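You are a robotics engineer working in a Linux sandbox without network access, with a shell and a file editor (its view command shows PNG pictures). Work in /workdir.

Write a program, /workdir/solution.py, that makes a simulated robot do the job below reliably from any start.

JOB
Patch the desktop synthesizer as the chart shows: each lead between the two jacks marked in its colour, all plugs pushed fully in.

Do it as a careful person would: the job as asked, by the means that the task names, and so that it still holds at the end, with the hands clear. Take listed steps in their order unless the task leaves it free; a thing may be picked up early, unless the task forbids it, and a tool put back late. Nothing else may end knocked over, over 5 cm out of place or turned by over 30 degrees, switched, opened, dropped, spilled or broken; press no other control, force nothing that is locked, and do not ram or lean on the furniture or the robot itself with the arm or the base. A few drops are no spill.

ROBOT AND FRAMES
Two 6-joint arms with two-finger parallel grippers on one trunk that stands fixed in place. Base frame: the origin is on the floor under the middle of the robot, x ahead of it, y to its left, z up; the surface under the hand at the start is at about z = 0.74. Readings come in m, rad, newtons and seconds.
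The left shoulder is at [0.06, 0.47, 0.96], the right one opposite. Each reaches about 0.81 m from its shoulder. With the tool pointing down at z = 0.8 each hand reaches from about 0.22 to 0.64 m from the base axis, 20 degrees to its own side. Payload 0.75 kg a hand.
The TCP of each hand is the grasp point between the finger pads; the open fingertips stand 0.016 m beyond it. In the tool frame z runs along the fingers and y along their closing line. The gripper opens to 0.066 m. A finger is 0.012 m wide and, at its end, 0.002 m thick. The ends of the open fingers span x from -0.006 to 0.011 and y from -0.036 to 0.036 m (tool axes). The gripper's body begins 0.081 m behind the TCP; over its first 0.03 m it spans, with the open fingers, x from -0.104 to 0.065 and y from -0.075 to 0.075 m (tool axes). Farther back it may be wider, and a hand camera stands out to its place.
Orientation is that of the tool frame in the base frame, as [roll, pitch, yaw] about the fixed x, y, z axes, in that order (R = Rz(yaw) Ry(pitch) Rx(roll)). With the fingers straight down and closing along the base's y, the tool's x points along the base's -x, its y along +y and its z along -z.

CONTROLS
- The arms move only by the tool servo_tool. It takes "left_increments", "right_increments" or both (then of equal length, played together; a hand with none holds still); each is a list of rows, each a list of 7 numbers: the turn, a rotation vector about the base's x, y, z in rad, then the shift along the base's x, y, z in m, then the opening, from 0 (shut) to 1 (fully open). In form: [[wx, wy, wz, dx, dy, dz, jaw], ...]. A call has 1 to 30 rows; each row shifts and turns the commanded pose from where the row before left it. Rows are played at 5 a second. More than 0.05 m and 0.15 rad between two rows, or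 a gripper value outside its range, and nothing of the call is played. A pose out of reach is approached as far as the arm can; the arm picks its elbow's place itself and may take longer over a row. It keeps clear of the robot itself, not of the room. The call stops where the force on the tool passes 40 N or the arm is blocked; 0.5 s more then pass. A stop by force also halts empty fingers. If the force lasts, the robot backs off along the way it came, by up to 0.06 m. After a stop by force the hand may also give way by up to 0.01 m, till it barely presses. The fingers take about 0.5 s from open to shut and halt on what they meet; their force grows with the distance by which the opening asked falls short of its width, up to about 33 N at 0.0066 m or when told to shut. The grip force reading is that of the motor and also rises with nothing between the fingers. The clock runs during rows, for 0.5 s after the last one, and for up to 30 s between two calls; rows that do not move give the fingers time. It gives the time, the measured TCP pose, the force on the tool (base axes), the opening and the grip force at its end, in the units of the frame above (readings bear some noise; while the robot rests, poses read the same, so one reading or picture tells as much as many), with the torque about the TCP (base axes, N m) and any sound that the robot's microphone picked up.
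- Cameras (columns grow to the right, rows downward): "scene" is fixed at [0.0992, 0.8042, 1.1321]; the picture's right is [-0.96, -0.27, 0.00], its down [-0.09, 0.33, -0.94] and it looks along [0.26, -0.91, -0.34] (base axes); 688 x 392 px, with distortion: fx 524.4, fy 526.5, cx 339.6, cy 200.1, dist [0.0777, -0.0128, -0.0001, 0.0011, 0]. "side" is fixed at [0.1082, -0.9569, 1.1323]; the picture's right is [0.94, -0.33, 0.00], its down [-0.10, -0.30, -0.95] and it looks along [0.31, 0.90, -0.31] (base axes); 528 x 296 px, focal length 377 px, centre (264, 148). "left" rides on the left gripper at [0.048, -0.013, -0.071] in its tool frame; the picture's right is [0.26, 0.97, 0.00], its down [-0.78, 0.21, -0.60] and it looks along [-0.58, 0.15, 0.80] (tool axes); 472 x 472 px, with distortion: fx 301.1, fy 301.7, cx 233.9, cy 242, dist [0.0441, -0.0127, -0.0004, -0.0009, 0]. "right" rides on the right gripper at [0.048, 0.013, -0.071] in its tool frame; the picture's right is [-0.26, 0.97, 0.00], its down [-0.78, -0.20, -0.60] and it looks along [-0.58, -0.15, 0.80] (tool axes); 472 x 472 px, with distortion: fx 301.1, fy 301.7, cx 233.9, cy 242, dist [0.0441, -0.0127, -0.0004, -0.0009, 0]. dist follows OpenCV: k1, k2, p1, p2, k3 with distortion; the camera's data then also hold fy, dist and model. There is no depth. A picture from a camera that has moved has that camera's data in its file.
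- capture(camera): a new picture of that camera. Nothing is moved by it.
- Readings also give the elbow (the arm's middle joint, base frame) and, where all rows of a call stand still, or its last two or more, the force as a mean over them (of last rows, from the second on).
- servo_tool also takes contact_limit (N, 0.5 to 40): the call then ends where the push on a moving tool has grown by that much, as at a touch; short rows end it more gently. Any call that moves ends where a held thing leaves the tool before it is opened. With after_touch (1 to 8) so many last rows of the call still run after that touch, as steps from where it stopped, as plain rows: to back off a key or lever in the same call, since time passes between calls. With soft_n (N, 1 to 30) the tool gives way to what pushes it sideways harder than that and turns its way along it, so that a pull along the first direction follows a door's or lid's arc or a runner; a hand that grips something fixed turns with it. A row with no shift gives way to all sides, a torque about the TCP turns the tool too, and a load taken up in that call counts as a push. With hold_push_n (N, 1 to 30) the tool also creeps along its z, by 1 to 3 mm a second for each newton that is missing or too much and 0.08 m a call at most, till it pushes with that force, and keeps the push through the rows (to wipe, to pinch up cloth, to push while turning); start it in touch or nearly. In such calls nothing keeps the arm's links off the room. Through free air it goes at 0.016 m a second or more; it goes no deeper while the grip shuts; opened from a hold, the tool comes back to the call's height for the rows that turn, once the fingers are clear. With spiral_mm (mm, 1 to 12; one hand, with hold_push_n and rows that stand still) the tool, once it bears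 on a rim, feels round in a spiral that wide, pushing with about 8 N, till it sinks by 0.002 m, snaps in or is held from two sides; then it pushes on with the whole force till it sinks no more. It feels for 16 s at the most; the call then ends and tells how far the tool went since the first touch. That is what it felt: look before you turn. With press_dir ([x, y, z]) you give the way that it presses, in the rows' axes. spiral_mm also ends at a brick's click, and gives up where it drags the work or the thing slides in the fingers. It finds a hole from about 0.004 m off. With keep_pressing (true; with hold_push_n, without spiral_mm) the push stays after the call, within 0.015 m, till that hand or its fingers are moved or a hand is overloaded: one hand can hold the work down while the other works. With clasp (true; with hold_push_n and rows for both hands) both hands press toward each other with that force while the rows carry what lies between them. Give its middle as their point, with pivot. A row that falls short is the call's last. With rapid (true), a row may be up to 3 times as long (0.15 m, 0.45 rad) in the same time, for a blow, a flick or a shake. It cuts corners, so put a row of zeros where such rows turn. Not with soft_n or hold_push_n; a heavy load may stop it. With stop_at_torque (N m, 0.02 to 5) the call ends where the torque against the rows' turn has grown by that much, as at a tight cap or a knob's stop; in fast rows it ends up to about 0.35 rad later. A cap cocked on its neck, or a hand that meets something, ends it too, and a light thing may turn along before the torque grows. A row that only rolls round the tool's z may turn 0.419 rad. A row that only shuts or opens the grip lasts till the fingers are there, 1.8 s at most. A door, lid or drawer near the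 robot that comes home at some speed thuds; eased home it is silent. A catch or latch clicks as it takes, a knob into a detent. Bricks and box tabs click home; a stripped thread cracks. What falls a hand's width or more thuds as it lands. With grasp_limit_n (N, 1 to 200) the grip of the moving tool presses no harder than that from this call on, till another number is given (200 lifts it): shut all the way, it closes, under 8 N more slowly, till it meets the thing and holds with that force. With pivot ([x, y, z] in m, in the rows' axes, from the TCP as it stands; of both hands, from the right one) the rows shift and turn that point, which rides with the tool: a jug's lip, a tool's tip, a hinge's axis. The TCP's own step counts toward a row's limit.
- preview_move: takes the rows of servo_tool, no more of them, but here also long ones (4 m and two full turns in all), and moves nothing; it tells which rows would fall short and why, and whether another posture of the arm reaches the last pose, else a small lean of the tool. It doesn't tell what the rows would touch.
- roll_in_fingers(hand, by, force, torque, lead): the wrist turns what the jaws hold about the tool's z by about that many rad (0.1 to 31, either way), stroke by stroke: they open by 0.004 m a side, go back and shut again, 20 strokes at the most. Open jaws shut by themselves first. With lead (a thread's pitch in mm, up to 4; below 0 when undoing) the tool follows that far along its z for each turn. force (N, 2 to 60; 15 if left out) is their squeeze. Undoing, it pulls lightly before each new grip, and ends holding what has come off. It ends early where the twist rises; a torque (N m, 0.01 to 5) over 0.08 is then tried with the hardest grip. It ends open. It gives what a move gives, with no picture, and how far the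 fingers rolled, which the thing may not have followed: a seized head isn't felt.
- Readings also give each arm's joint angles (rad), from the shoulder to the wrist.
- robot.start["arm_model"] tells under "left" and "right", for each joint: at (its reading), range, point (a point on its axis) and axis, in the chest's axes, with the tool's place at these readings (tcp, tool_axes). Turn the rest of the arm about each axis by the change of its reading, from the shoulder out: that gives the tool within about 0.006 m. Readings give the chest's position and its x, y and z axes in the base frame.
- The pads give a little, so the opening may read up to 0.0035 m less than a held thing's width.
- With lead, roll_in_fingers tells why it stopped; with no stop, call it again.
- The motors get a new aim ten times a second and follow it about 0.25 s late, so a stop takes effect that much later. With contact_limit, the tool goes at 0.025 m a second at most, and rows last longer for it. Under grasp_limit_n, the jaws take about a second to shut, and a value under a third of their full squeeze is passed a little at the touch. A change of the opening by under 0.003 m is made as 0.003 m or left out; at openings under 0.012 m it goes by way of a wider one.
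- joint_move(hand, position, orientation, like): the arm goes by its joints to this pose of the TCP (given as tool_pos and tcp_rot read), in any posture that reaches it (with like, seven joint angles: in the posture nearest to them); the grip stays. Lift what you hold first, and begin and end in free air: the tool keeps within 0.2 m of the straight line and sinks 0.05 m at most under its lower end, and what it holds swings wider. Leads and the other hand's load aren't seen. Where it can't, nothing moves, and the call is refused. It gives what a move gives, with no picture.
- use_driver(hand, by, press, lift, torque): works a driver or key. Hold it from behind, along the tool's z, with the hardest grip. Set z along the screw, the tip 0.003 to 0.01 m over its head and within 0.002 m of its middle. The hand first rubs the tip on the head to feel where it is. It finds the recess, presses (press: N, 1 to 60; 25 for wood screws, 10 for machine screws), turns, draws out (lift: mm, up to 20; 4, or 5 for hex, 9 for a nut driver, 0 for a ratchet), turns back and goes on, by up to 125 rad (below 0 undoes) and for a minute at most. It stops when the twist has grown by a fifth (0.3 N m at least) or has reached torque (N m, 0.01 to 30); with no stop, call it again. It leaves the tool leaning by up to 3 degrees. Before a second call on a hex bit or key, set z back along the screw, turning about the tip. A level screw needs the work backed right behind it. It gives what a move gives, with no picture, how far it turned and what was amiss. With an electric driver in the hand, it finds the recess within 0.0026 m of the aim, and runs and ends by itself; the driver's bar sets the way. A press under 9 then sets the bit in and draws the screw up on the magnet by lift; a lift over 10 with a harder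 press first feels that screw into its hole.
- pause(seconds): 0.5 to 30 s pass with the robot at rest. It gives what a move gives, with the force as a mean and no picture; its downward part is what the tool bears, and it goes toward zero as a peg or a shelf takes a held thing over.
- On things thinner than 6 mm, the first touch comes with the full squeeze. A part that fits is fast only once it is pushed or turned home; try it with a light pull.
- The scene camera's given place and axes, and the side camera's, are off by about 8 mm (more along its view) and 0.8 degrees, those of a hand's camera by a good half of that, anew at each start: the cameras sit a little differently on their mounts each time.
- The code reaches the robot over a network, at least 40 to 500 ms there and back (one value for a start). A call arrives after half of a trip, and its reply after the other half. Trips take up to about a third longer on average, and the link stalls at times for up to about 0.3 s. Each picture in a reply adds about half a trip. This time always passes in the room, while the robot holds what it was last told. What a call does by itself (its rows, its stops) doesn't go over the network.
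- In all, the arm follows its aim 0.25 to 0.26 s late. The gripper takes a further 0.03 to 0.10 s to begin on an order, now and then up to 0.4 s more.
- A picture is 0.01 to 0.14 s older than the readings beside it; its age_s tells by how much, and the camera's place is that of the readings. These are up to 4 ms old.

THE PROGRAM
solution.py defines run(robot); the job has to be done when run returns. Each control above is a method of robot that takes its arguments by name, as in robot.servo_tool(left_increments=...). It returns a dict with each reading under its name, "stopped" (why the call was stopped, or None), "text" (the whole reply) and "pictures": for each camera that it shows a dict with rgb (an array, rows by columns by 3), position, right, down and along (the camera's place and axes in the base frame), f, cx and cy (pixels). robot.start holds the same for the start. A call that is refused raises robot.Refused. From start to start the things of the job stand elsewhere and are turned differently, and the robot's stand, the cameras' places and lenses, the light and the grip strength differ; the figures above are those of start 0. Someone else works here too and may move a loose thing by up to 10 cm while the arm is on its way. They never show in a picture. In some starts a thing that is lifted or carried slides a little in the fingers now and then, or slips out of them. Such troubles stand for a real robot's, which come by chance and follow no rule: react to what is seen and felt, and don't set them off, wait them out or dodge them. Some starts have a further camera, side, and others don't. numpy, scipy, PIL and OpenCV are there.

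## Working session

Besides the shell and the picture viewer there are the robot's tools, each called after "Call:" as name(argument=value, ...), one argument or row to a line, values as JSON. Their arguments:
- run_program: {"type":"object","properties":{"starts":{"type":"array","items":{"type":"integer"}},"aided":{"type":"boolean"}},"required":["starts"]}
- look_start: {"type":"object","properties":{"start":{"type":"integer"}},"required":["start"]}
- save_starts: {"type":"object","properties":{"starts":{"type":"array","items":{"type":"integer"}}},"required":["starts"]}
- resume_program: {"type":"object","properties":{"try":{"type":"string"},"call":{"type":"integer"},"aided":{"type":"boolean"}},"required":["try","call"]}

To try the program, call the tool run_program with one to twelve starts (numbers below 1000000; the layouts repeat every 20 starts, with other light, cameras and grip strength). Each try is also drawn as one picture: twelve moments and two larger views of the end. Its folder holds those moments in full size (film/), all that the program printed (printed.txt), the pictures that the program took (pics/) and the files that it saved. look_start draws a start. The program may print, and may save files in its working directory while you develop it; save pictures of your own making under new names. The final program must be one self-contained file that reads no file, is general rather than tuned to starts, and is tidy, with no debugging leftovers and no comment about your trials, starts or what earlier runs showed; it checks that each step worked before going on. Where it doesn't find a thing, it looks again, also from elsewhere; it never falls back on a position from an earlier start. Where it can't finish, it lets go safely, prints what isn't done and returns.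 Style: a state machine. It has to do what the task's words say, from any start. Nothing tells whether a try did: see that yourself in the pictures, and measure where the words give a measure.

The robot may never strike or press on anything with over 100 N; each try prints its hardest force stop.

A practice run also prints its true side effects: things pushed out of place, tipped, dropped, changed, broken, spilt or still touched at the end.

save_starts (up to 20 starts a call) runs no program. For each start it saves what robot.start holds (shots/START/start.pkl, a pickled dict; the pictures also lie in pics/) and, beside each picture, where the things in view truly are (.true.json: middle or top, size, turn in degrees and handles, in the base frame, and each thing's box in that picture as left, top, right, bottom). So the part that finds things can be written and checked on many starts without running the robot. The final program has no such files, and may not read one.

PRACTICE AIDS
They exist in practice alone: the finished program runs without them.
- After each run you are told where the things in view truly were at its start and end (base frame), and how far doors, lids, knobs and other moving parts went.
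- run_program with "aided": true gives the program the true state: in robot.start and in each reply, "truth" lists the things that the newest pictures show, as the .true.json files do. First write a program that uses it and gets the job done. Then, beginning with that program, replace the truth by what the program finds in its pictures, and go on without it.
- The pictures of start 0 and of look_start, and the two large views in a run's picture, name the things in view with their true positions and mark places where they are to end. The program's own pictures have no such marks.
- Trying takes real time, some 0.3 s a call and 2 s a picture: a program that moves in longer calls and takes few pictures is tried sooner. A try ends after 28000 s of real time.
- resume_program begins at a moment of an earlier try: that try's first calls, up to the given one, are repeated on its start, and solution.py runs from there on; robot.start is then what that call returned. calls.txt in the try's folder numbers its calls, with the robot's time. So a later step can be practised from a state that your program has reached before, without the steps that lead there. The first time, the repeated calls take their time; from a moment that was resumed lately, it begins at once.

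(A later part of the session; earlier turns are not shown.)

```bash
cd /workdir && python3 summ.py 029; cat dev.py; cat out.sh
```

```text
029_start60 | wh51#3 l 12N! s-0.1 | wh32#14 ltw0.24 <<76 p23 PRINT FAULT ('shift', 1)>> c w <<81 p25 the jacks are not where they were>> LAY <<90 p25 STOP stopped in row 5 (left hand): the force on the tool passed its limit at 41 N (the readings are from after>> <<90 p25 the left hand was held back: stopped in row 5 (left hand): the force on the tool passed its lim>> LAY <<93 p25 STOP stopped in row 6 (left hand): the force on the tool passed its limit at 41 N (the readings are from after>> <<93 p25 the left hand was held back: stopped in row 6 (left hand): the force on the tool passed its lim>> LAY <<98 p25 STOP stopped in row 6 (left hand): the force on the tool passed its limit at 41 N (the readings are from after>> <<98 p25 the left hand was held back: stopped in row 6 (left hand): the force on the tool passed its lim>> LAY <<102 p25 STOP stopped in row 1 (left hand): the force on the tool passed its limit at 53 N (the readings are from after>> <<102 p25 the left hand was held back: stopped in row 1 (left hand): the force on the tool passed its lim>> LET_GO <<103 p25 STOP stopped in row 1 (left hand): the force on the tool passed its limit at 40 N (the readings are from after>> <<131 p33 the synthesizer is no longer where it was>> <<132 p33 PRINT Not done: no red plug is in the jack of column 1, row 2.>> <<132 p33 PRINT Not done: no red plug is in the jack of column 2, row 2.>> <<132 p33 PRINT Not done: no blue plug is in the jack of column 2, row 3.>> <<132 p33 PRINT Not done: no green plug is in the jack of column 3, row 2.>> <<132 p33 PRINT Not done: no green plug is in the jack of column 4, row 2.>> <<132 p33 PRINT Not done: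 no white plug is in the jack of column 4, row 3.>> <<132 p33 PRINT Not done: no yellow plug is in the jack of column 5, row 2.>> <<132 p33 PRINT Not done: no orange plug is in the jack of column 5, row 3.>> <<132 p33 PRINT Not done: no orange plug is in the jack of column 6, row 3.>> <<132 p33 PRINT Not done: no blue plug is in the jack of column 4, row 1.>> <<132 p33 PRINT Not done: no yellow plug is in the jack of column 1, row 3.>> || END 1 t 264.2 real 463 

029_start61 | re01#3 l 9N! s-0.2 | re11#14 l <<70 p22 PRINT FAULT ('shift', 1)>> c w <<74 p24 the jacks are not where they were>> LAY F l 8N! s1.2 | ye41#35 r 7N! s-0.3 | ye02#46 rpin1.57 O c <<197 p58 PRINT FAULT ('drop_over', 3)>> w <<200 p58 the yellow plug slipped out>> F l cwu u u L 10N! s-0.1 | bl30#69 r 19N! s-0.3 | bl12#80 rtw-0.12 <<321 p95 PRINT FAULT ('shift', 5)>> c w <<325 p97 the jacks are not where they were>> LAY F ltw0.12 c w <<364 p108 the jacks are not where they were>> LAY F r c w <<393 p114 the jacks are not where they were>> LAY F r c w <<424 p121 the jacks are not where they were>> LAY F rpin1.57 <<451 p126 the blue plug was missed>> | gr21#122 l NOSNAP DRAW_OUT L NOSNAP DRAW_OUT c w <<596 p169 the green plug could not be seen over its jack>> LAY F l NOSNAP DRAW_OUT c w <<686 p196 the green plug could not be seen over its jack>> LAY F l c w <<724 p209 the green plug could not be seen over its jack>> LAY F l NOSNAP DRAW_OUT c w <<817 p236 the green plug could not be seen over its jack>> LAY F l NOSNAP DRAW_OUT c O O O O O <<935 p267 the green plug could not be taken from the left hand>> LAY <<938 p267 there is no place to lay the green plug>> LAY <<938 p267 there is no place to lay the green plug>> LAY <<938 p267 there is no place to lay the green plug>> LAY <<938 p267 there is no place to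 lay the green plug>> LET_GO | or52#214 r 14N! s0.5 | or42#225 r 22N! s0.4 | gr31#236 lpin-1.85 O cwu w u L L L <<1114 p324 PRINT FAULT ('half', 7)>> <<1116 p324 fault>> s6.3 TAKE_AGAIN DRAW_OUT c w <<1145 p334 the green plug could not be seen over its jack>> LAY F r c w <<1183 p346 the green plug could not be seen over its jack>> LAY F rtw0.12 cwu w u L L L w u L 10N! s0.6 | wh32#288 ltw0.12 NOSNAP DRAW_OUT c w <<1349 p399 the white plug could not be seen over its jack>> LAY <<1352 p399 there is no place to lay the white plug>> LAY <<1352 p399 there is no place to lay the white plug>> LAY <<1352 p399 there is no place to lay the white plug>> LAY <<1352 p399 there is no place to lay the white plug>> LET_GO F lpin1.85 O 7N! s-0.5 | wh51#323 <<1433 p426 the white plug can't be gripped where it lies>> F <<1479 p444 no free white plug was found>> F lpin1.85 O <<1526 p460 PRINT FAULT ('shift', 9)>> 9N! s1.2 INSPECT s0.4 s0.8 s-0.7 s0.5 s0.5 s-1.0 s-0.9 s2.6 s1.5 s-0.5 <<1567 p474 PRINT Not done: no blue plug is in the jack of column 2, row 3.>> <<1567 p474 PRINT Not done: no green plug is in the jack of column 3, row 2.>> || END 10 t 3059.2 real 7651 

029_start63 | re01#3 l 10N! s1.4 | re11#14 l <<69 p22 PRINT FAULT ('shift', 1)>> c w <<73 p24 the jacks are not where they were>> LAY <<82 p24 STOP stopped in row 6 (left hand): the force on the tool passed its limit at 40 N (the readings are from after>> <<82 p24 the left hand was held back: stopped in row 6 (left hand): the force on the tool passed its lim>> LAY F l 7N! s1.1 | ye41#37 r 24N! s-0.2 | ye02#48 rpin1.57 O c <<205 p58 PRINT FAULT ('drop_over', 3)>> w <<208 p58 the yellow plug slipped out>> F l 7N! s-0.2 | bl30#69 r 22N! s0.9 | bl12#80 rtw-0.12 <<312 p86 PRINT FAULT ('shift', 5)>> NOSNAP DRAW_OUT NOSNAP DRAW_OUT c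 w <<417 p110 the blue plug could not be seen over its jack>> LAY <<420 p110 there is no place to lay the blue plug>> LAY <<420 p110 there is no place to lay the blue plug>> LAY <<420 p110 there is no place to lay the blue plug>> LAY <<420 p110 there is no place to lay the blue plug>> LET_GO F <<440 p116 the blue plug can't be gripped where it lies>> F <<452 p120 the blue plug can't be gripped where it lies>> F <<464 p124 the blue plug can't be gripped where it lies>> F <<476 p128 the blue plug can't be gripped where it lies>> | gr31#128 l c w <<501 p137 the jacks are not where they were>> LAY | gr21#137 l c w <<540 p150 the green plug could not be seen over its jack>> LAY F l NOSNAP DRAW_OUT c w <<621 p177 the green plug could not be seen over its jack>> LAY <<624 p177 there is no place to lay the green plug>> LAY <<624 p177 there is no place to lay the green plug>> LAY <<624 p177 there is no place to lay the green plug>> LAY <<624 p177 there is no place to lay the green plug>> LET_GO F lpin1.57 O O c w <<684 p198 the green plug could not be seen over its jack>> LAY F lbar1.57 O O O O O <<746 p213 the green plug could not be taken from the left hand>> LAY | gr31#198 rpin-1.57 O cwu u L L L w u SWEEP u w u L L L w u L L L w u L L L w u <<950 p271 the step land gets no further>> LAY | gr21#235 r L L w u L L L w u L L L w u L L L w u <<1109 p317 the step land gets no further>> LAY | wh51#265 ltw0.12 cwu w u L L L w u L L L w u L L L w u L L 11N! s-1.9 | gr31#294 lpin-1.57 O 11N! s-1.3 | wh32#307 lpin1.57 <<1356 p385 the white plug was missed>> F lpin1.57 <<1373 p390 the white plug was missed>> F lpin1.57 <<1386 p394 the white plug was missed>> F lpin1.57 O cwu SWEEP u L L <<1454 p414 PRINT FAULT ('half', 7)>> <<1456 p414 fault>> s7.8 TAKE_AGAIN DRAW_OUT 10N! s0.2 | or42#351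 r 8N! s0.3 | or52#362 rtw-0.12 <<1548 p440 PRINT FAULT ('shift', 9)>> L 10N! s-0.5 INSPECT s0.2 s-0.3 s0.9 s0.1 s-0.2 s0.5 s-0.0 s0.4 s-0.4 s0.9 <<1595 p456 PRINT Not done: no blue plug is in the jack of column 2, row 3.>> <<1595 p456 PRINT Not done: no green plug is in the jack of column 3, row 2.>> || END 10 t 2594.0 real 7218 

029_start73 | re01#3 l 11N! s0.1 | re11#14 l <<73 p23 PRINT FAULT ('shift', 1)>> c w <<77 p25 the jacks are not where they were>> LAY F ltw0.12 11N! s0.1 | ye41#35 rbar1.25 O O cwu w u L L 12N! s0.1 | ye02#53 rtw-0.24 c <<234 p71 PRINT FAULT ('drop_over', 3)>> w <<237 p71 the yellow plug slipped out>> F lpin1.85 O L 9N! s0.3 | bl30#75 r 15N! s1.6 | bl12#86 rtw-0.12 <<362 p107 PRINT FAULT ('shift', 5)>> c w <<367 p109 the jacks are not where they were>> LAY | gr31#95 l NOSNAP DRAW_OUT c w <<460 p136 the green plug could not be seen over its jack>> LAY | bl12#110 rtw0.24 c w <<495 p145 the jacks are not where they were>> LAY F rpin-1.85 O cwu w u SWEEP u L <<589 p172 STOP stopped in row 2 (left hand): the held thing left the tool; the commanded pose is now the measured one>> NOSNAP <<589 p172 the left hand was held back: stopped in row 2 (left hand): the held thing left the tool; the co>> F rpin1.85 <<613 p177 the blue plug was missed>> F rtw-0.12 F <<632 p182 the right hand was held back: out of reach>> | gr21#149 rtw0.12 17N! s0.6 | gr31#160 <<697 p200 the green plug can't be gripped where it lies>> F <<709 p204 the green plug can't be gripped where it lies>> F lpin-1.85 <<731 p211 the green plug was missed>> F lpin1.85 <<749 p216 the green plug was missed>> | wh32#182 lpin1.85 <<766 p221 the white plug was missed>> F lpin-1.85 O 21N! s0.5 | wh51#201 lpin1.57 <<848 p245 the white plug was missed>> F lpin-1.57 <<864 p249 the white plug was missed>>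 F lpin-1.85 <<883 p254 the white plug was missed>> F lpin-1.85 <<902 p259 the white plug was missed>> F lpin-1.57 <<919 p263 the white plug was missed>> | or52#231 r L <<965 p279 PRINT FAULT ('half', 7)>> <<967 p279 fault>> s7.3 TAKE_AGAIN DRAW_OUT 9N! s0.1 | or42#253 r 20N! s1.2 INSPECT s0.3 s8.9 s-0.5 s0.2 s-0.8 s0.1 s0.0 s-1.5 s-0.7 s-1.5 INSPECT s0.5 s8.3 s-0.2 s-0.3 s-0.3 s1.2 s-0.1 s-1.5 s-0.6 s-1.5 INSPECT s0.5 s8.6 s-0.2 s-0.2 s-0.6 s1.2 s0.1 s-0.9 s-0.4 <<1117 p330 PRINT Not done: the red plug in column 2, row 2 is not fully in.>> <<1117 p330 PRINT Not done: no blue plug is in the jack of column 2, row 3.>> <<1117 p330 PRINT Not done: no green plug is in the jack of column 4, row 2.>> <<1117 p330 PRINT Not done: no white plug is in the jack of column 6, row 2.>> || END 9 t 2138.2 real 4299 

029_start75 | re01#3 l 15N! s-0.0 | re11#14 l <<78 p23 PRINT FAULT ('shift', 1)>> c w <<82 p25 the jacks are not where they were>> LAY <<93 p25 STOP stopped in row 1 (left hand): the force on the tool passed its limit at 48 N (the readings are from after>> <<93 p25 the left hand was held back: stopped in row 1 (left hand): the force on the tool passed its lim>> <<94 p25 STOP stopped in row 1 (left hand): the force on the tool passed its limit at 40 N (the readings are from after>> F l 11N! s-0.2 | bl30#36 r L 13N! <<194 p52 STOP stopped in row 9 (left hand): the force on the tool passed its limit at 40 N (the readings are from after>> <<194 p52 the left hand was held back: stopped in row 9 (left hand): the force on the tool passed its lim>> | bl12#50 rtw-0.12 c <<214 p56 PRINT FAULT ('drop_over', 3)>> w <<217 p56 the blue plug slipped out>> F lpin1.85 O 9N! s-0.1 | gr21#71 l L L 16N! s-0.0 | gr31#84 ltw0.12 <<348 p92 PRINT FAULT ('shift', 5)>> c w <<353 p94 the jacks are not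 where they were>> LAY F r c w <<381 p100 the jacks are not where they were>> LAY F ltw-0.12 c w <<424 p115 the green plug could not be seen over its jack>> LAY F l c w <<460 p127 the green plug could not be seen over its jack>> LAY F lpin1.57 <<486 p132 the green plug was missed>> | wh51#126 ltw0.12 cwu w u L 10N! s-0.7 | wh32#139 <<549 p154 the white plug can't be gripped where it lies>> F <<561 p158 the white plug can't be gripped where it lies>> F <<569 p161 the white plug can't be gripped where it lies>> F lpin1.85 O 11N! s0.3 | ye41#167 r L L w u L <<702 p202 PRINT FAULT ('half', 7)>> <<704 p202 fault>> s8.2 TAKE_AGAIN DRAW_OUT 10N! s-0.1 | ye02#193 rpin1.85 O cwu w u cwu SWEEP u SWEEP u SWEEP u w u L L NOSNAP DRAW_OUT c w <<907 p267 the yellow plug could not be seen over its jack>> LAY F l c w <<949 p280 the yellow plug could not be seen over its jack>> LAY F l <<1002 p297 STOP stopped in row 2 (left hand): the held thing left the tool; the commanded pose is now the measured one>> NOSNAP <<1002 p297 the left hand was held back: stopped in row 2 (left hand): the held thing left the tool; the co>> F <<1017 p301 the yellow plug can't be gripped where it lies>> F <<1025 p304 the yellow plug can't be gripped where it lies>> | or52#254 r cwu w u L L 13N! s0.5 | or42#268 r <<1102 p329 PRINT FAULT ('shift', 9)>> 17N! s12.3 INSPECT s1.5 s1.5 s-1.1 s2.2 s0.7 s-0.6 s0.3 s3.0 s-1.0 s0.3 <<1156 p349 PRINT Not done: no yellow plug is in the jack of column 1, row 3.>> <<1156 p349 PRINT Not done: no green plug is in the jack of column 4, row 2.>> || END 10 t 2279.8 real 5700 

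029_start78 | re01#3 l 26N! s-0.1 | re11#14 l <<76 p22 PRINT FAULT ('shift', 1)>> c w <<80 p24 the jacks are not where they were>> LAY <<86 p24 STOP stopped in row 6 (left hand): the force on the tool passed its limit at 40 N (the readings are from after>> <<86 p24 the left hand was held back: stopped in row 6 (left hand): the force on the tool passed its lim>> LAY F rpin1.57 O 11N! s0.4 | ye41#39 r 9N! s-0.4 | ye02#50 rpin1.57 O c <<227 p64 PRINT FAULT ('drop_over', 3)>> w <<230 p64 the yellow plug slipped out>> F ltw-0.24 10N! s-0.1 | bl30#71 r 8N! s1.3 | bl12#82 rtw-0.12 <<324 p90 PRINT FAULT ('shift', 5)>> cwu SWEEP u SWEEP u L NOSNAP DRAW_OUT c w <<404 p110 the jacks are not where they were>> LAY F rpin1.57 <<429 p115 the blue plug was missed>> F rpin1.85 O cwu w <<478 p132 the jacks are not where they were>> LAY <<484 p132 the left hand was held back: out of reach>> LAY F rtw-0.24 c w <<511 p139 the jacks are not where they were>> LAY F r L L w u L L L w u L L L w u L L L w u <<679 p188 the step land gets no further>> LAY | gr21#161 l c w <<722 p201 the green plug could not be seen over its jack>> LAY F l c w <<762 p214 the green plug could not be seen over its jack>> LAY | gr31#179 l NOSNAP DRAW_OUT c w <<849 p241 the green plug could not be seen over its jack>> LAY <<852 p241 there is no place to lay the green plug>> LAY <<852 p241 there is no place to lay the green plug>> LAY <<852 p241 there is no place to lay the green plug>> LAY <<852 p241 there is no place to lay the green plug>> LET_GO | gr21#201 ltw0.24 c w <<887 p254 the green plug could not be seen over its jack>> LAY F l c w <<925 p267 the green plug could not be seen over its jack>> LAY F l c w <<965 p280 the green plug could not be seen over its jack>> LAY | or52#228 r 7N! s-0.6 | or42#239 r L 9N! s0.2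 | wh51#251 lpin1.85 O <<1104 p321 PRINT FAULT ('half', 7)>> <<1106 p321 fault>> s9.2 TAKE_AGAIN DRAW_OUT L 12N! s0.1 | gr31#275 l cwu <<1215 p352 STOP stopped in row 2 (left hand): the force on the tool passed its limit at 40 N (the readings are from after>> NOSNAP <<1215 p352 the left hand was held back: stopped in row 2 (left hand): the force on the tool passed its lim>> LAY F l cwu c O O L L w u L L L w u L L L w u L L L w u <<1483 p417 the step land gets no further>> LAY F l c w <<1520 p430 the green plug could not be seen over its jack>> LAY F lpin-1.85 O cwu w u L L 10N! s0.3 | wh32#353 l <<1625 p462 PRINT FAULT ('shift', 9)>> 11N! s-0.7 INSPECT s0.6 s0.2 s-0.4 s0.4 s-1.0 s0.5 s-0.7 s-0.6 s-0.4 s0.0 <<1669 p476 PRINT Not done: no blue plug is in the jack of column 2, row 3.>> <<1669 p476 PRINT Not done: no green plug is in the jack of column 3, row 2.>> || END 10 t 2741.9 real 7415 



import pickle as _pk, traceback as _tb, time as _time, functools as _ft, builtins as _bi
np.set_printoptions(precision=4, suppress=True, linewidth=250)
_OUT=open('out.txt','w'); _CALLS=[]; _PICS=[]; _T=[0]; _STATES=[]; _TAG=['']; _BASE=[0]; _JOB=[None]
def note(*a):
    _bi.print(f'[{_BASE[0]+len(_CALLS)} p{len(_PICS)-1}]',*a,file=_OUT,flush=True)
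def print(*a): note('PRINT',*a); _bi.print(*a)
def _mm(v): return (np.asarray(v)*1000).round(1)
class Spy:
    def __init__(s,r): s.r=r; s.start=r.start; s.Refused=r.Refused; s.truth=None
    def __getattr__(s,n):
        def f(**k):
            rep=getattr(s.r,n)(**k); _T[0]=rep.get('time',_T[0])
            _CALLS.append((n,k,{a:b for a,b in rep.items() if a not in('pictures','truth')})); s.last=rep
            if n=='capture': s.raw=rep['pictures'][k['camera']]; s.truth=rep.get('truth')
            if rep.get('stopped'): note('STOP',rep['stopped'])
            ex=[l for l in rep['text'].split('\n') if not l.startswith(('left','right','chest','time','taken','stopped','stops so far'))]
            if n=='servo_tool' and ex: note('TEXT',ex)
            return rep
        return f
def _wrap(owner,name,after):
    g=globals(); old=g[name] if owner is None else getattr(owner,name)
    @_ft.wraps(old)
    def new(*a,**k):
        r=old(*a,**k)
        try: after(r,*a,**k)
        except Exception: note('DEVERR',_tb.format_exc())
        return r
    g.__setitem__(name,new) if owner is None else setattr(owner,name,new)
def _looked(p,self):
    c=self.calibration; raw=dict(self.robot.raw); raw['rgb']=np.asarray(raw['rgb'],np.uint8)
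    _PICS.append(dict(raw=raw,side=self.side,joints=p.joints,opening=p.opening,x=c.x.copy(),cov=c.cov.astype(np.float32),call=_BASE[0]+len(_CALLS),truth=self.robot.truth,tag=_TAG[0],state=len(_STATES)-1))
_wrap(Hand,'look',_looked)
_LAST={}
_wrap(None,'track_panel',lambda r,c,p,*a: _LAST.__setitem__(p.side,r))
def _truth(job,colour,place):
    T=[t for t in (job.hands['left'].robot.truth or []) if t['name']==colour+' patch plug']
    return min(T,key=lambda t:np.linalg.norm(np.array(t['centre'])-place)) if T else None
def _true(job,colour,place):
    t=_truth(job,colour,place); return '' if t is None else f"T{t['centre']} {t.get('tilt','')}"
_FITS=[]
_wrap(None,'fit_held_plug',lambda r,V,*g: _FITS.append([int(v.match(*r)[0]) for v in V[-2:]]))
def _measured(r,job,own=True,least=0):
    s=job.grip.side; rings=''.join(f"{len(_LAST[k])}{'+' if job.jack in _LAST[k] else '-'}" for k in (s,OTHER[s])); Rz=rot_z(job.way.azimuth); h=job.held; pose=job.hand.pose()
    t=_truth(job,h.colour,placed(h.middle,pose)); w=pose[1]@h.axis
    note('  meas',rings,_FITS,len(job.views),*(('tip',_mm(job.tip()@Rz),'tilt',np.degrees(w@Rz)[:2].round(1)) if own else ()),'held',round(np.degrees(swing_of(h)),1),_mm([(PAD-h.middle)@h.axis,(h.middle-PAD)@np.cross([0,1,0],h.axis),h.middle[1]]),'' if t is None else f"T{t.get('tilt')}/{np.degrees(np.arccos(-w[2])):.0f}"); _FITS.clear()
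_wrap(Job,'measure',_measured)
def _desc(c,p): return f"{_mm(c.to_panel(p.middle)).round(0)} yaw{np.degrees(np.arctan2(p.axis[1],p.axis[0])):.0f} dip{np.degrees(np.arcsin(-p.axis[2])):.0f}"
def _lying(r,V,m,a):
    job=_JOB[0]
    if len(V)==1 and _TAG[0]!='pick': return
    pass; t=_truth(job,job.colour,r[0][0])
    note('  lying',[int(v.match(*r)[0]) for v in V],_desc(job.calibration,Plug('',r[0][0],r[1][0])),'moved',_mm(r[0][0]-m),'' if t is None else f"err{_mm(r[0][0]+0.0025*r[1][0]*0-t['centre']).round(0)} Tdip{90-t.get('tilt',90)}")
_wrap(None,'fit_lying_plug',_lying)
_wrap(None,'standing_plug',lambda r,V,c,ring: note('  standing',min(JACKS,key=lambda j:np.linalg.norm(_JOB[0].calibration.jack(j)-ring)),_mm(r[0].middle[2]-PANEL_Z-BARREL_HALF),np.int32(r[1]),_true(_JOB[0],c,ring)))
_wrap(None,'aligned_view',lambda v,p,r: note('  aligned',len(p.jacks),np.int32(home_scores(v,r))))
_wrap(None,'read_chart',lambda r,*a: note('  chart',len(r)))
_wrap(None,'cable_at',lambda r,*a: r is None or note('  cable',r.round(2)))
_RES=[]
def _followed(r,h,aims,learn=1.0):
    if len(aims)==5 and np.allclose(aims[0],aims[1]): _RES.append(str(_mm(h.read_pose()[0]-forward(h.side,aims[-1])[0])))
_wrap(Hand,'follow',_followed)
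_wrap(Hand,'settle',lambda r,*a: (note('  settle',*_RES),_RES.clear()))
_wrap(Hand,'set_jaw',lambda r,h,w: w==0 and note('  shut',h.side,h.opening,h.reading('ft_force')))
_wrap(None,'best_meeting',lambda m,G,T,held,*a: note('  meeting axis',(m.pose[1]@held.axis).round(2),m.grip.swing,round(np.degrees(m.roll)),G.posture(m.pose).round(1),T.posture(taking_pose(held,m.pose,m.grip,m.roll)).round(1)))
_wrap(None,'laying_place',lambda p,h,*a: note('  lay at',_desc(h.calibration,p)))
_STEPS=[]
def _stepped(r,p,d):
    pos,rot=p.hand.read_pose(); Rz=rot_z(azimuth_of(rot))
    _STEPS.append(f"{p.depth*1000:.1f}/{p.force:.0f}({(((pos-p.start[0])@Rz)[0]*1000):.1f},{(((pos-p.start[0])@Rz)[1]*1000):.1f})"+('!' if 'snap' in p.heard else ''))
_wrap(Push,'take_stock',_stepped)
def _freeze(x):
    if isinstance(x,tuple) and hasattr(x,'_fields'): return ('NT',type(x).__name__,[_freeze(v) for v in x])
    if isinstance(x,Counter): return ('CT',dict(x))
    if isinstance(x,dict): return ('D',[(_freeze(k),_freeze(v)) for k,v in x.items()])
    if isinstance(x,list): return ('L',[_freeze(v) for v in x])
    if isinstance(x,set): return ('S',[_freeze(v) for v in x])
    if isinstance(x,tuple): return ('T',[_freeze(v) for v in x])
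    return ('V',x.copy() if isinstance(x,np.ndarray) else x)
def _thaw(x):
    k=x[0]
    if k=='NT': return globals()[x[1]](*[_thaw(v) for v in x[2]])
    if k=='CT': return Counter(x[1])
    if k=='D': return {_thaw(a):_thaw(b) for a,b in x[1]}
    if k in 'LTS': return dict(L=list,T=tuple,S=set)[k](_thaw(v) for v in x[1])
    return x[1]
def _snapshot(job):
    return dict(job=_freeze({k:v for k,v in job.__dict__.items() if k not in('hands','calibration','troubles','readings','views','push','pictures','survey')}),cal=_freeze(job.calibration.__dict__),
        hands={s:_freeze({k:v for k,v in h.__dict__.items() if k not in('robot','calibration','readings')}) for s,h in job.hands.items()},
        readings={k:v for k,v in job.hands['left'].readings.items() if k not in('pictures','truth','arm_model')})
def _restore(job,S):
    job.__dict__.update(_thaw(S['job'])); job.calibration.__dict__.update(_thaw(S['cal']))
    for s,h in job.hands.items(): h.__dict__.update(_thaw(S['hands'][s]))
    job.hands['left'].readings.update(S['readings'])
    if job.plug is not None:
        for v in job.lying.values():
            for k,p in enumerate(v):
                if np.allclose(p.middle,job.plug.middle): job.plug=p
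class _Halt(BaseException): pass
def _state(name):
    old=getattr(Job,name)
    @_ft.wraps(old)
    def new(job):
        _TAG[0]=name; _STATES.append(dict(name=name,call=_BASE[0]+len(_CALLS),time=_T[0],**_snapshot(job)))
        if HALT(job,name): raise _Halt
        info=''
        if name=='find': info=f"{job.patch[job.jack]} {job.jack} {job.way.side} az{job.way.azimuth:.1f} t{_T[0]:.0f}"
        if name=='pick': info=f"{job.grip.side} at{job.grip.at} sw{job.grip.swing} tw{job.grip.twist} for {job.way.side} az{job.way.azimuth:.1f}"
        if name in('watch','line_up'): info=f"az{job.way.azimuth:.1f}"
        if name not in('plan_grip','choose'): note(f'#{len(_STATES)-1}',name,info)
        try: return old(job)
        finally:
            if _STEPS: note('  push',' '.join(_STEPS)); _STEPS.clear()
    setattr(Job,name,new)
for _n in 'survey study_chart choose find plan_grip pick lay offer take_over carry watch line_up sweep land press draw_out release check take_again inspect revisit find_panel recover let_go finish'.split():
    if hasattr(Job,_n): _state(_n)
RESUME=None
def HALT(job,name): return False
def run(robot):
    robot=Spy(robot); t0=_time.time()
    if RESUME:
        L=_pk.load(open(f'/workdir/runs/{RESUME[0]}/states.pkl','rb')); S=L['states'][RESUME[1]]; robot.start=L['start']; _BASE[0]=S['call']
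    job=_JOB[0]=Job(robot)
    if RESUME: _restore(job,S); job.survey=getattr(job,RESUME[2] if len(RESUME)>2 else S['name'])
    try: job.run()
    except _Halt: note('HALT')
    except Exception: note(_tb.format_exc()); _bi.print(_tb.format_exc())
    note('END',len(job.seated),'t',_T[0],'real',round(_time.time()-t0))
    _pk.dump(dict(start=robot.start,states=_STATES),open('states.pkl','wb'))
    _pk.dump(dict(start=robot.start,calls=_CALLS,pics=_PICS,states=_STATES,mounts=job.calibration.mounts),open('log.pkl','wb'))
sed 's/np.float64//g; s/array//g; s/\[ */[/g; s/  */ /g' runs/$1/out.txt | grep -v 'stops so far' | grep -E "${2:-.}" | cut -c1-${3:-330}
```

```bash
cd /workdir && cat lib.py draw.py; cat src/a_geom.py src/b_cam.py
```

```text
import glob,pickle
for _f in sorted(glob.glob('/workdir/src/[a-y]_*.py')): exec(compile(open(_f).read(),_f,'exec'))
np.set_printoptions(precision=4, suppress=True, linewidth=170)
from mont import mont
def rpy(r): return Rotation.from_euler('xyz', r).as_matrix()
def q6(r,side): return np.delete(np.array(r[side+'_joint angles']),2)
def mounts_of(st):
    m={}
    for side in SIDES:
        p=Picture(st['pictures'][side]); R=rpy(st[side+'_tcp_rot']); m[side]=(R.T@(p.pos-st[side+'_tool_pos']),R.T@p.rot)
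    return m
def pic_of(cal,raw,r,side):
    p=Picture(raw,side,q6(r,side),r[side+'_opening']); cal.moved(side,p.joints); return cal.place(p)
def load(run):
    return pickle.load(open(glob.glob(f'/workdir/runs/{run}*/log.pkl')[0] if not run.endswith('/') else f'/workdir/runs/{run}log.pkl','rb'))
def replay(L,i):
    d=L['pics'][i]; cal=Calibration(mounts_of(L['start']) if 'mounts' not in L else L['mounts']); cal.x=d['x'].copy(); cal.cov=d['cov'].astype(float)
    return cal,cal.place(Picture(d['raw'],d['side'],d['joints'],d['opening']))
exec(open('/workdir/draw.py').read())
def crop(P,centre,half_mm=32,size=260,outl=None,ring=None,gamma=.7):
    c=P.pixels(centre); h=half_mm/1000/np.linalg.norm(centre-P.pos)*301*1.05; sc=size/(2*h)
    M=np.array([[sc,0,size/2-c[0]*sc],[0,sc,size/2-c[1]*sc]]); im=cv2.warpAffine(((P.rgb[...,::-1]/255)**gamma*255).astype(np.uint8),M,(size,size),flags=cv2.INTER_CUBIC)
    def dots(p,col):
        for u in np.reshape(p,(-1,2))@M[:,:2].T+M[:,2]: cv2.circle(im,(int(round(u[0])),int(round(u[1]))),1,col,-1)
    if outl is not None: dots(P.pixels(plug_outline(outl[0][None],outl[1][None],P.pos)[0][0]),(255,255,0)); dots(P.pixels(outl[0]+PIN_TIP*outl[1]),(255,0,255))
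    if ring is not None: dots(P.pixels(ring+RING_RADIUS*np.array([heading(a) for a in np.arange(0,6.28,.6)])),(0,255,255))
    return im
def thaw(x):
    k=x[0]
    if k=='NT': return globals()[x[1]](*[thaw(v) for v in x[2]])
    if k=='CT': return Counter(x[1])
    if k=='D': return {thaw(a):thaw(b) for a,b in x[1]}
    if k in 'LTS': return dict(L=list,T=tuple,S=set)[k](thaw(v) for v in x[1])
    return x[1]
def state_of(L,i): return thaw(L['states'][L['pics'][i]['state']]['job'])
def pair_of(L,i):
    J=state_of(L,i); cal,B=replay(L,i+1); A=cal.place(replay(L,i)[1]); track_panel(cal,B,[j for j in JACKS if j not in J['seated']]); cal.place(A); return J,cal,A,B
"""Patch the desktop synthesizer as its chart shows."""

import itertools
from collections import Counter, namedtuple
from contextlib import suppress

import cv2
import numpy as np
from scipy.linalg import block_diag
from scipy.ndimage import map_coordinates
from scipy.spatial.distance import cdist
from scipy.spatial.transform import Rotation

# --------------------------------------------------------------------------
# Shapes of the things (metres)
# --------------------------------------------------------------------------

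SIDES = ("left", "right")
OTHER = {"left": "right", "right": "left"}
INWARD = {"left": -1.0, "right": 1.0}   # the way along y from a shoulder to the middle
UP = np.array([0.0, 0.0, 1.0])

MAT_Z = 0.749
PANEL_Z = 0.7915
# Jacks and knobs as (column, row): columns count from the left, rows from the back.
JACKS = [(column, row) for column in range(6) for row in (1, 2)] + [(3, 0)]
KNOBS = [(column, 0) for column in range(6) if column != 3]
COLUMN_PITCH, ROW_PITCH = 0.052, 0.042
RING_RADIUS = 0.0064
HOLE_RADIUS = 0.002


def grid_place(spot):
    """Place of a jack or knob in the panel's frame (x to the back, y to the left)."""
    column, row = spot
    return np.array([(1 - row) * ROW_PITCH, (2.5 - column) * COLUMN_PITCH, 0.0])


# --------------------------------------------------------------------------
# Geometry and kinematics
# --------------------------------------------------------------------------

def rot_x(angle):
    c, s = np.cos(angle), np.sin(angle)
    return np.array([[1, 0, 0], [0, c, -s], [0, s, c]])


def rot_y(angle):
    c, s = np.cos(angle), np.sin(angle)
    return np.array([[c, 0, s], [0, 1, 0], [-s, 0, c]])


def rot_z(angle):
    c, s = np.cos(angle), np.sin(angle)
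    return np.array([[c, -s, 0], [s, c, 0], [0, 0, 1]])


def turn(vector):
    return Rotation.from_rotvec(vector).as_matrix()


def turn_between(start, end):
    """Rotation vector, in the base's axes, that takes one orientation to another."""
    return Rotation.from_matrix(end @ start.T).as_rotvec()


def unit(vector):
    vector = np.asarray(vector, float)
    return vector / np.linalg.norm(vector, axis=-1, keepdims=True)


def wrap(angle):
    return (angle + np.pi) % (2 * np.pi) - np.pi


def heading(azimuth):
    return np.array([np.cos(azimuth), np.sin(azimuth), 0.0])


def leaning(azimuth, lean):
    """Tool axes with the fingers leaning from straight down toward an azimuth."""
    return rot_z(azimuth) @ rot_y(-lean) @ np.diag([-1.0, 1.0, -1.0])


UPPER_ARM = np.array([0.05955, 0.0, 0.3])
FOREARM = 0.3
HAND = 0.1997
WRIST_RANGE = 0.12, 0.6     # from the shoulder; with a straighter elbow, friction would read as a great force
WRIST_TO_TOOL = np.array([[0.0, 0.0, 1.0], [0.0, 1.0, 0.0], [-1.0, 0.0, 0.0]])


def shoulder(side):
    return np.array([0.06, -0.47 * INWARD[side], 0.96])


def links(side, q):
    """Origin and axes of each of the six links."""
    sign = INWARD[side]
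    base = rot_z(sign * q[0])
    upper = base @ rot_y(q[1])
    fore = upper @ rot_y(q[2] - np.pi / 2)
    roll = fore @ rot_x(sign * q[3])
    pitch = roll @ rot_y(q[4])
    hand = pitch @ rot_x(sign * q[5])
    start = shoulder(side)
    elbow = start + upper @ UPPER_ARM
    wrist = elbow + FOREARM * fore[:, 0]
    return [start, start, elbow, wrist, wrist, wrist], [base, upper, fore, roll, pitch, hand]


def forward(side, q):
    origins, axes = links(side, q)
    return origins[5] + HAND * axes[5][:, 0], axes[5] @ WRIST_TO_TOOL


def inverse(side, pos, rot):
    """Joint angles (elbow up, wrist bent forward) for a tool pose; out of reach, for the nearest one."""
    sign = INWARD[side]
    wrist = pos - HAND * rot[:, 2] - shoulder(side)
    span, upper = np.clip(np.linalg.norm(wrist), *WRIST_RANGE), np.linalg.norm(UPPER_ARM)
    wrist = span * unit(wrist)
    azimuth, out = np.arctan2(wrist[1], wrist[0]), np.hypot(wrist[0], wrist[1])
    cosine = (upper ** 2 + span ** 2 - FOREARM ** 2) / (2 * upper * span)
    rise = np.arctan2(wrist[2], out) + np.arccos(cosine)
    slope = np.arctan2(wrist[2] - upper * np.sin(rise), out - upper * np.cos(rise))
    lean = np.arctan2(UPPER_ARM[2], UPPER_ARM[0]) - rise
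    m = (rot_z(azimuth) @ rot_y(-slope)).T @ rot @ WRIST_TO_TOOL.T
    return np.array([sign * azimuth, lean, np.pi / 2 - slope - lean,
                     sign * np.arctan2(m[1, 0], -m[2, 0]), np.arccos(np.clip(m[0, 0], -1, 1)),
                     sign * np.arctan2(m[0, 1], m[0, 2])])


def hinges(side, q):
    """A point on each joint's axis, and the axis."""
    origins, axes = links(side, q)
    sign = INWARD[side]
    return np.array(origins), np.array([sign * axes[0][:, 2], axes[1][:, 1], axes[2][:, 1],
                                        sign * axes[3][:, 0], axes[4][:, 1], sign * axes[5][:, 0]])


def downward_torques(side, q, point):
    """The torque about each joint of one newton that acts downward at a point."""
    origins, axes = hinges(side, q)
    return -np.cross(axes, point - origins)[:, 2]


def gravity_torques(side, q):
    """Rough load on each joint in N m; the joints flex in proportion to it."""
    origins, axes = links(side, q)
    masses = [(1, 0.80, (0.02, 0, 0.226)), (2, 1.11, (0.148, 0, 0)),
              (4, 0.41, (0.047, 0, 0.011)), (5, 0.59, (0.113, 0, 0.024))]
    return sum(9.81 * mass * downward_torques(side, q, origins[link] + axes[link] @ centre) * (np.arange(6) <= link)
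               for link, mass, centre in masses)

# --------------------------------------------------------------------------
# Pictures
# --------------------------------------------------------------------------

class Picture:
    """A picture with its camera; pos and rot hold the best known pose of the camera."""

    def __init__(self, raw, side=None, joints=None, opening=None):
        self.side, self.joints, self.opening = side, joints, opening
        self.rgb = np.asarray(raw["rgb"], np.float32)
        self.grey = self.rgb.mean(axis=2)
        self.smooth = cv2.GaussianBlur(self.rgb, (0, 0), 0.7)
        self.focal = np.array([raw["f"], raw.get("fy", raw["f"])])
        self.centre = np.array([raw["cx"], raw["cy"]])
        self.dist = np.array(raw.get("dist", np.zeros(5)), float)
        left, _, right = np.linalg.svd(np.column_stack([raw["right"], raw["down"], raw["along"]]))
        self.read_pos, self.read_rot = np.array(raw["position"], float), left @ right
        self.pos, self.rot = self.read_pos, self.read_rot
        self.jacks = []     # the free jacks that were made out in it

    def pixels(self, points, pose=None):
        """Where points appear; those behind the camera land far outside the picture."""
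        pos, rot = pose or (self.pos, self.rot)
        local = (np.asarray(points, float) - pos) @ rot
        depth = np.maximum(local[..., 2], 1e-4)
        x, y = local[..., 0] / depth, local[..., 1] / depth
        k1, k2, p1, p2, k3 = self.dist
        r2 = np.minimum(x * x + y * y, 2.0)
        radial = 1 + r2 * (k1 + r2 * (k2 + r2 * k3))
        bent = np.stack([x * radial + 2 * p1 * x * y + p2 * (r2 + 2 * x * x),
                         y * radial + 2 * p2 * x * y + p1 * (r2 + 2 * y * y)], axis=-1)
        return np.where(local[..., 2:] > 1e-3, bent * self.focal + self.centre, -1e4)

    def rays(self, pixels):
        matrix = np.array([[self.focal[0], 0, self.centre[0]], [0, self.focal[1], self.centre[1]], [0, 0, 1]])
        flat = cv2.undistortPoints(np.array(pixels, float).reshape(-1, 1, 2), matrix, self.dist)[:, 0]
        return unit(np.column_stack([flat, np.ones(len(flat))])) @ self.rot.T

    def on_level(self, pixels, z):
        rays = self.rays(pixels)
        return self.pos + rays * ((z - self.pos[2]) / rays[:, 2:])

    def inside(self, pixels, margin=2):
        limit = np.array(self.grey.shape[::-1]) - 1 - margin
        return np.all((pixels >= margin) & (pixels <= limit), axis=-1)

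    def sample(self, image, pixels):
        where = [pixels[..., 1], pixels[..., 0]]
        if image.ndim == 2:
            return map_coordinates(image, where, order=1, mode="nearest")
        return np.stack([map_coordinates(image[..., k], where, order=1, mode="nearest") for k in range(3)], axis=-1)

    def flattened(self, image, points):
        """The image seen at a grid of points, and which of them lie within the picture."""
        pixels = self.pixels(points).astype(np.float32)
        return cv2.remap(image, pixels, None, cv2.INTER_LINEAR, borderMode=cv2.BORDER_REPLICATE), self.inside(pixels)


def plane_grid(centre, half_x, half_y, step, axes=np.eye(3)):
    """Points of a plane; the first index runs along its x, the second along its y."""
    xs = np.arange(-round(half_x / step), round(half_x / step) + 1) * step
    ys = np.arange(-round(half_y / step), round(half_y / step) + 1) * step
    return centre + xs[:, None, None] * axes[:, 0] + ys[None, :, None] * axes[:, 1]


def peak_offset(before, at, after):
    """Offset of a parabola's top from the middle one of three samples."""
    return np.clip(0.5 * (before - after) / np.minimum(before - 2 * at + after, -1e-9), -0.5, 0.5)


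def strongest(profiles):
    """Fractional index and height of each row's largest value."""
    rows = np.arange(len(profiles))
    best = np.clip(profiles.argmax(axis=1), 1, profiles.shape[1] - 2)
    height = profiles[rows, best]
    return best + peak_offset(profiles[rows, best - 1], height, profiles[rows, best + 1]), height


def robust_fit(residuals, prior, covariance):
    """Most likely parameters and their covariance; residuals come in units of their noise."""
    x = np.array(prior, float)
    information = np.linalg.inv(covariance)
    for _ in range(10):
        r = residuals(x)
        slopes = np.column_stack([(residuals(x + 1e-6 * e) - r) / 1e-6 for e in np.eye(len(x))])
        weights = 1 / (1 + (r / 2.5) ** 2)
        total = information + slopes.T @ (weights[:, None] * slopes)
        x = x - np.linalg.solve(total, slopes.T @ (weights * r) + information @ (x - prior))
    return x, np.linalg.inv(total)
```

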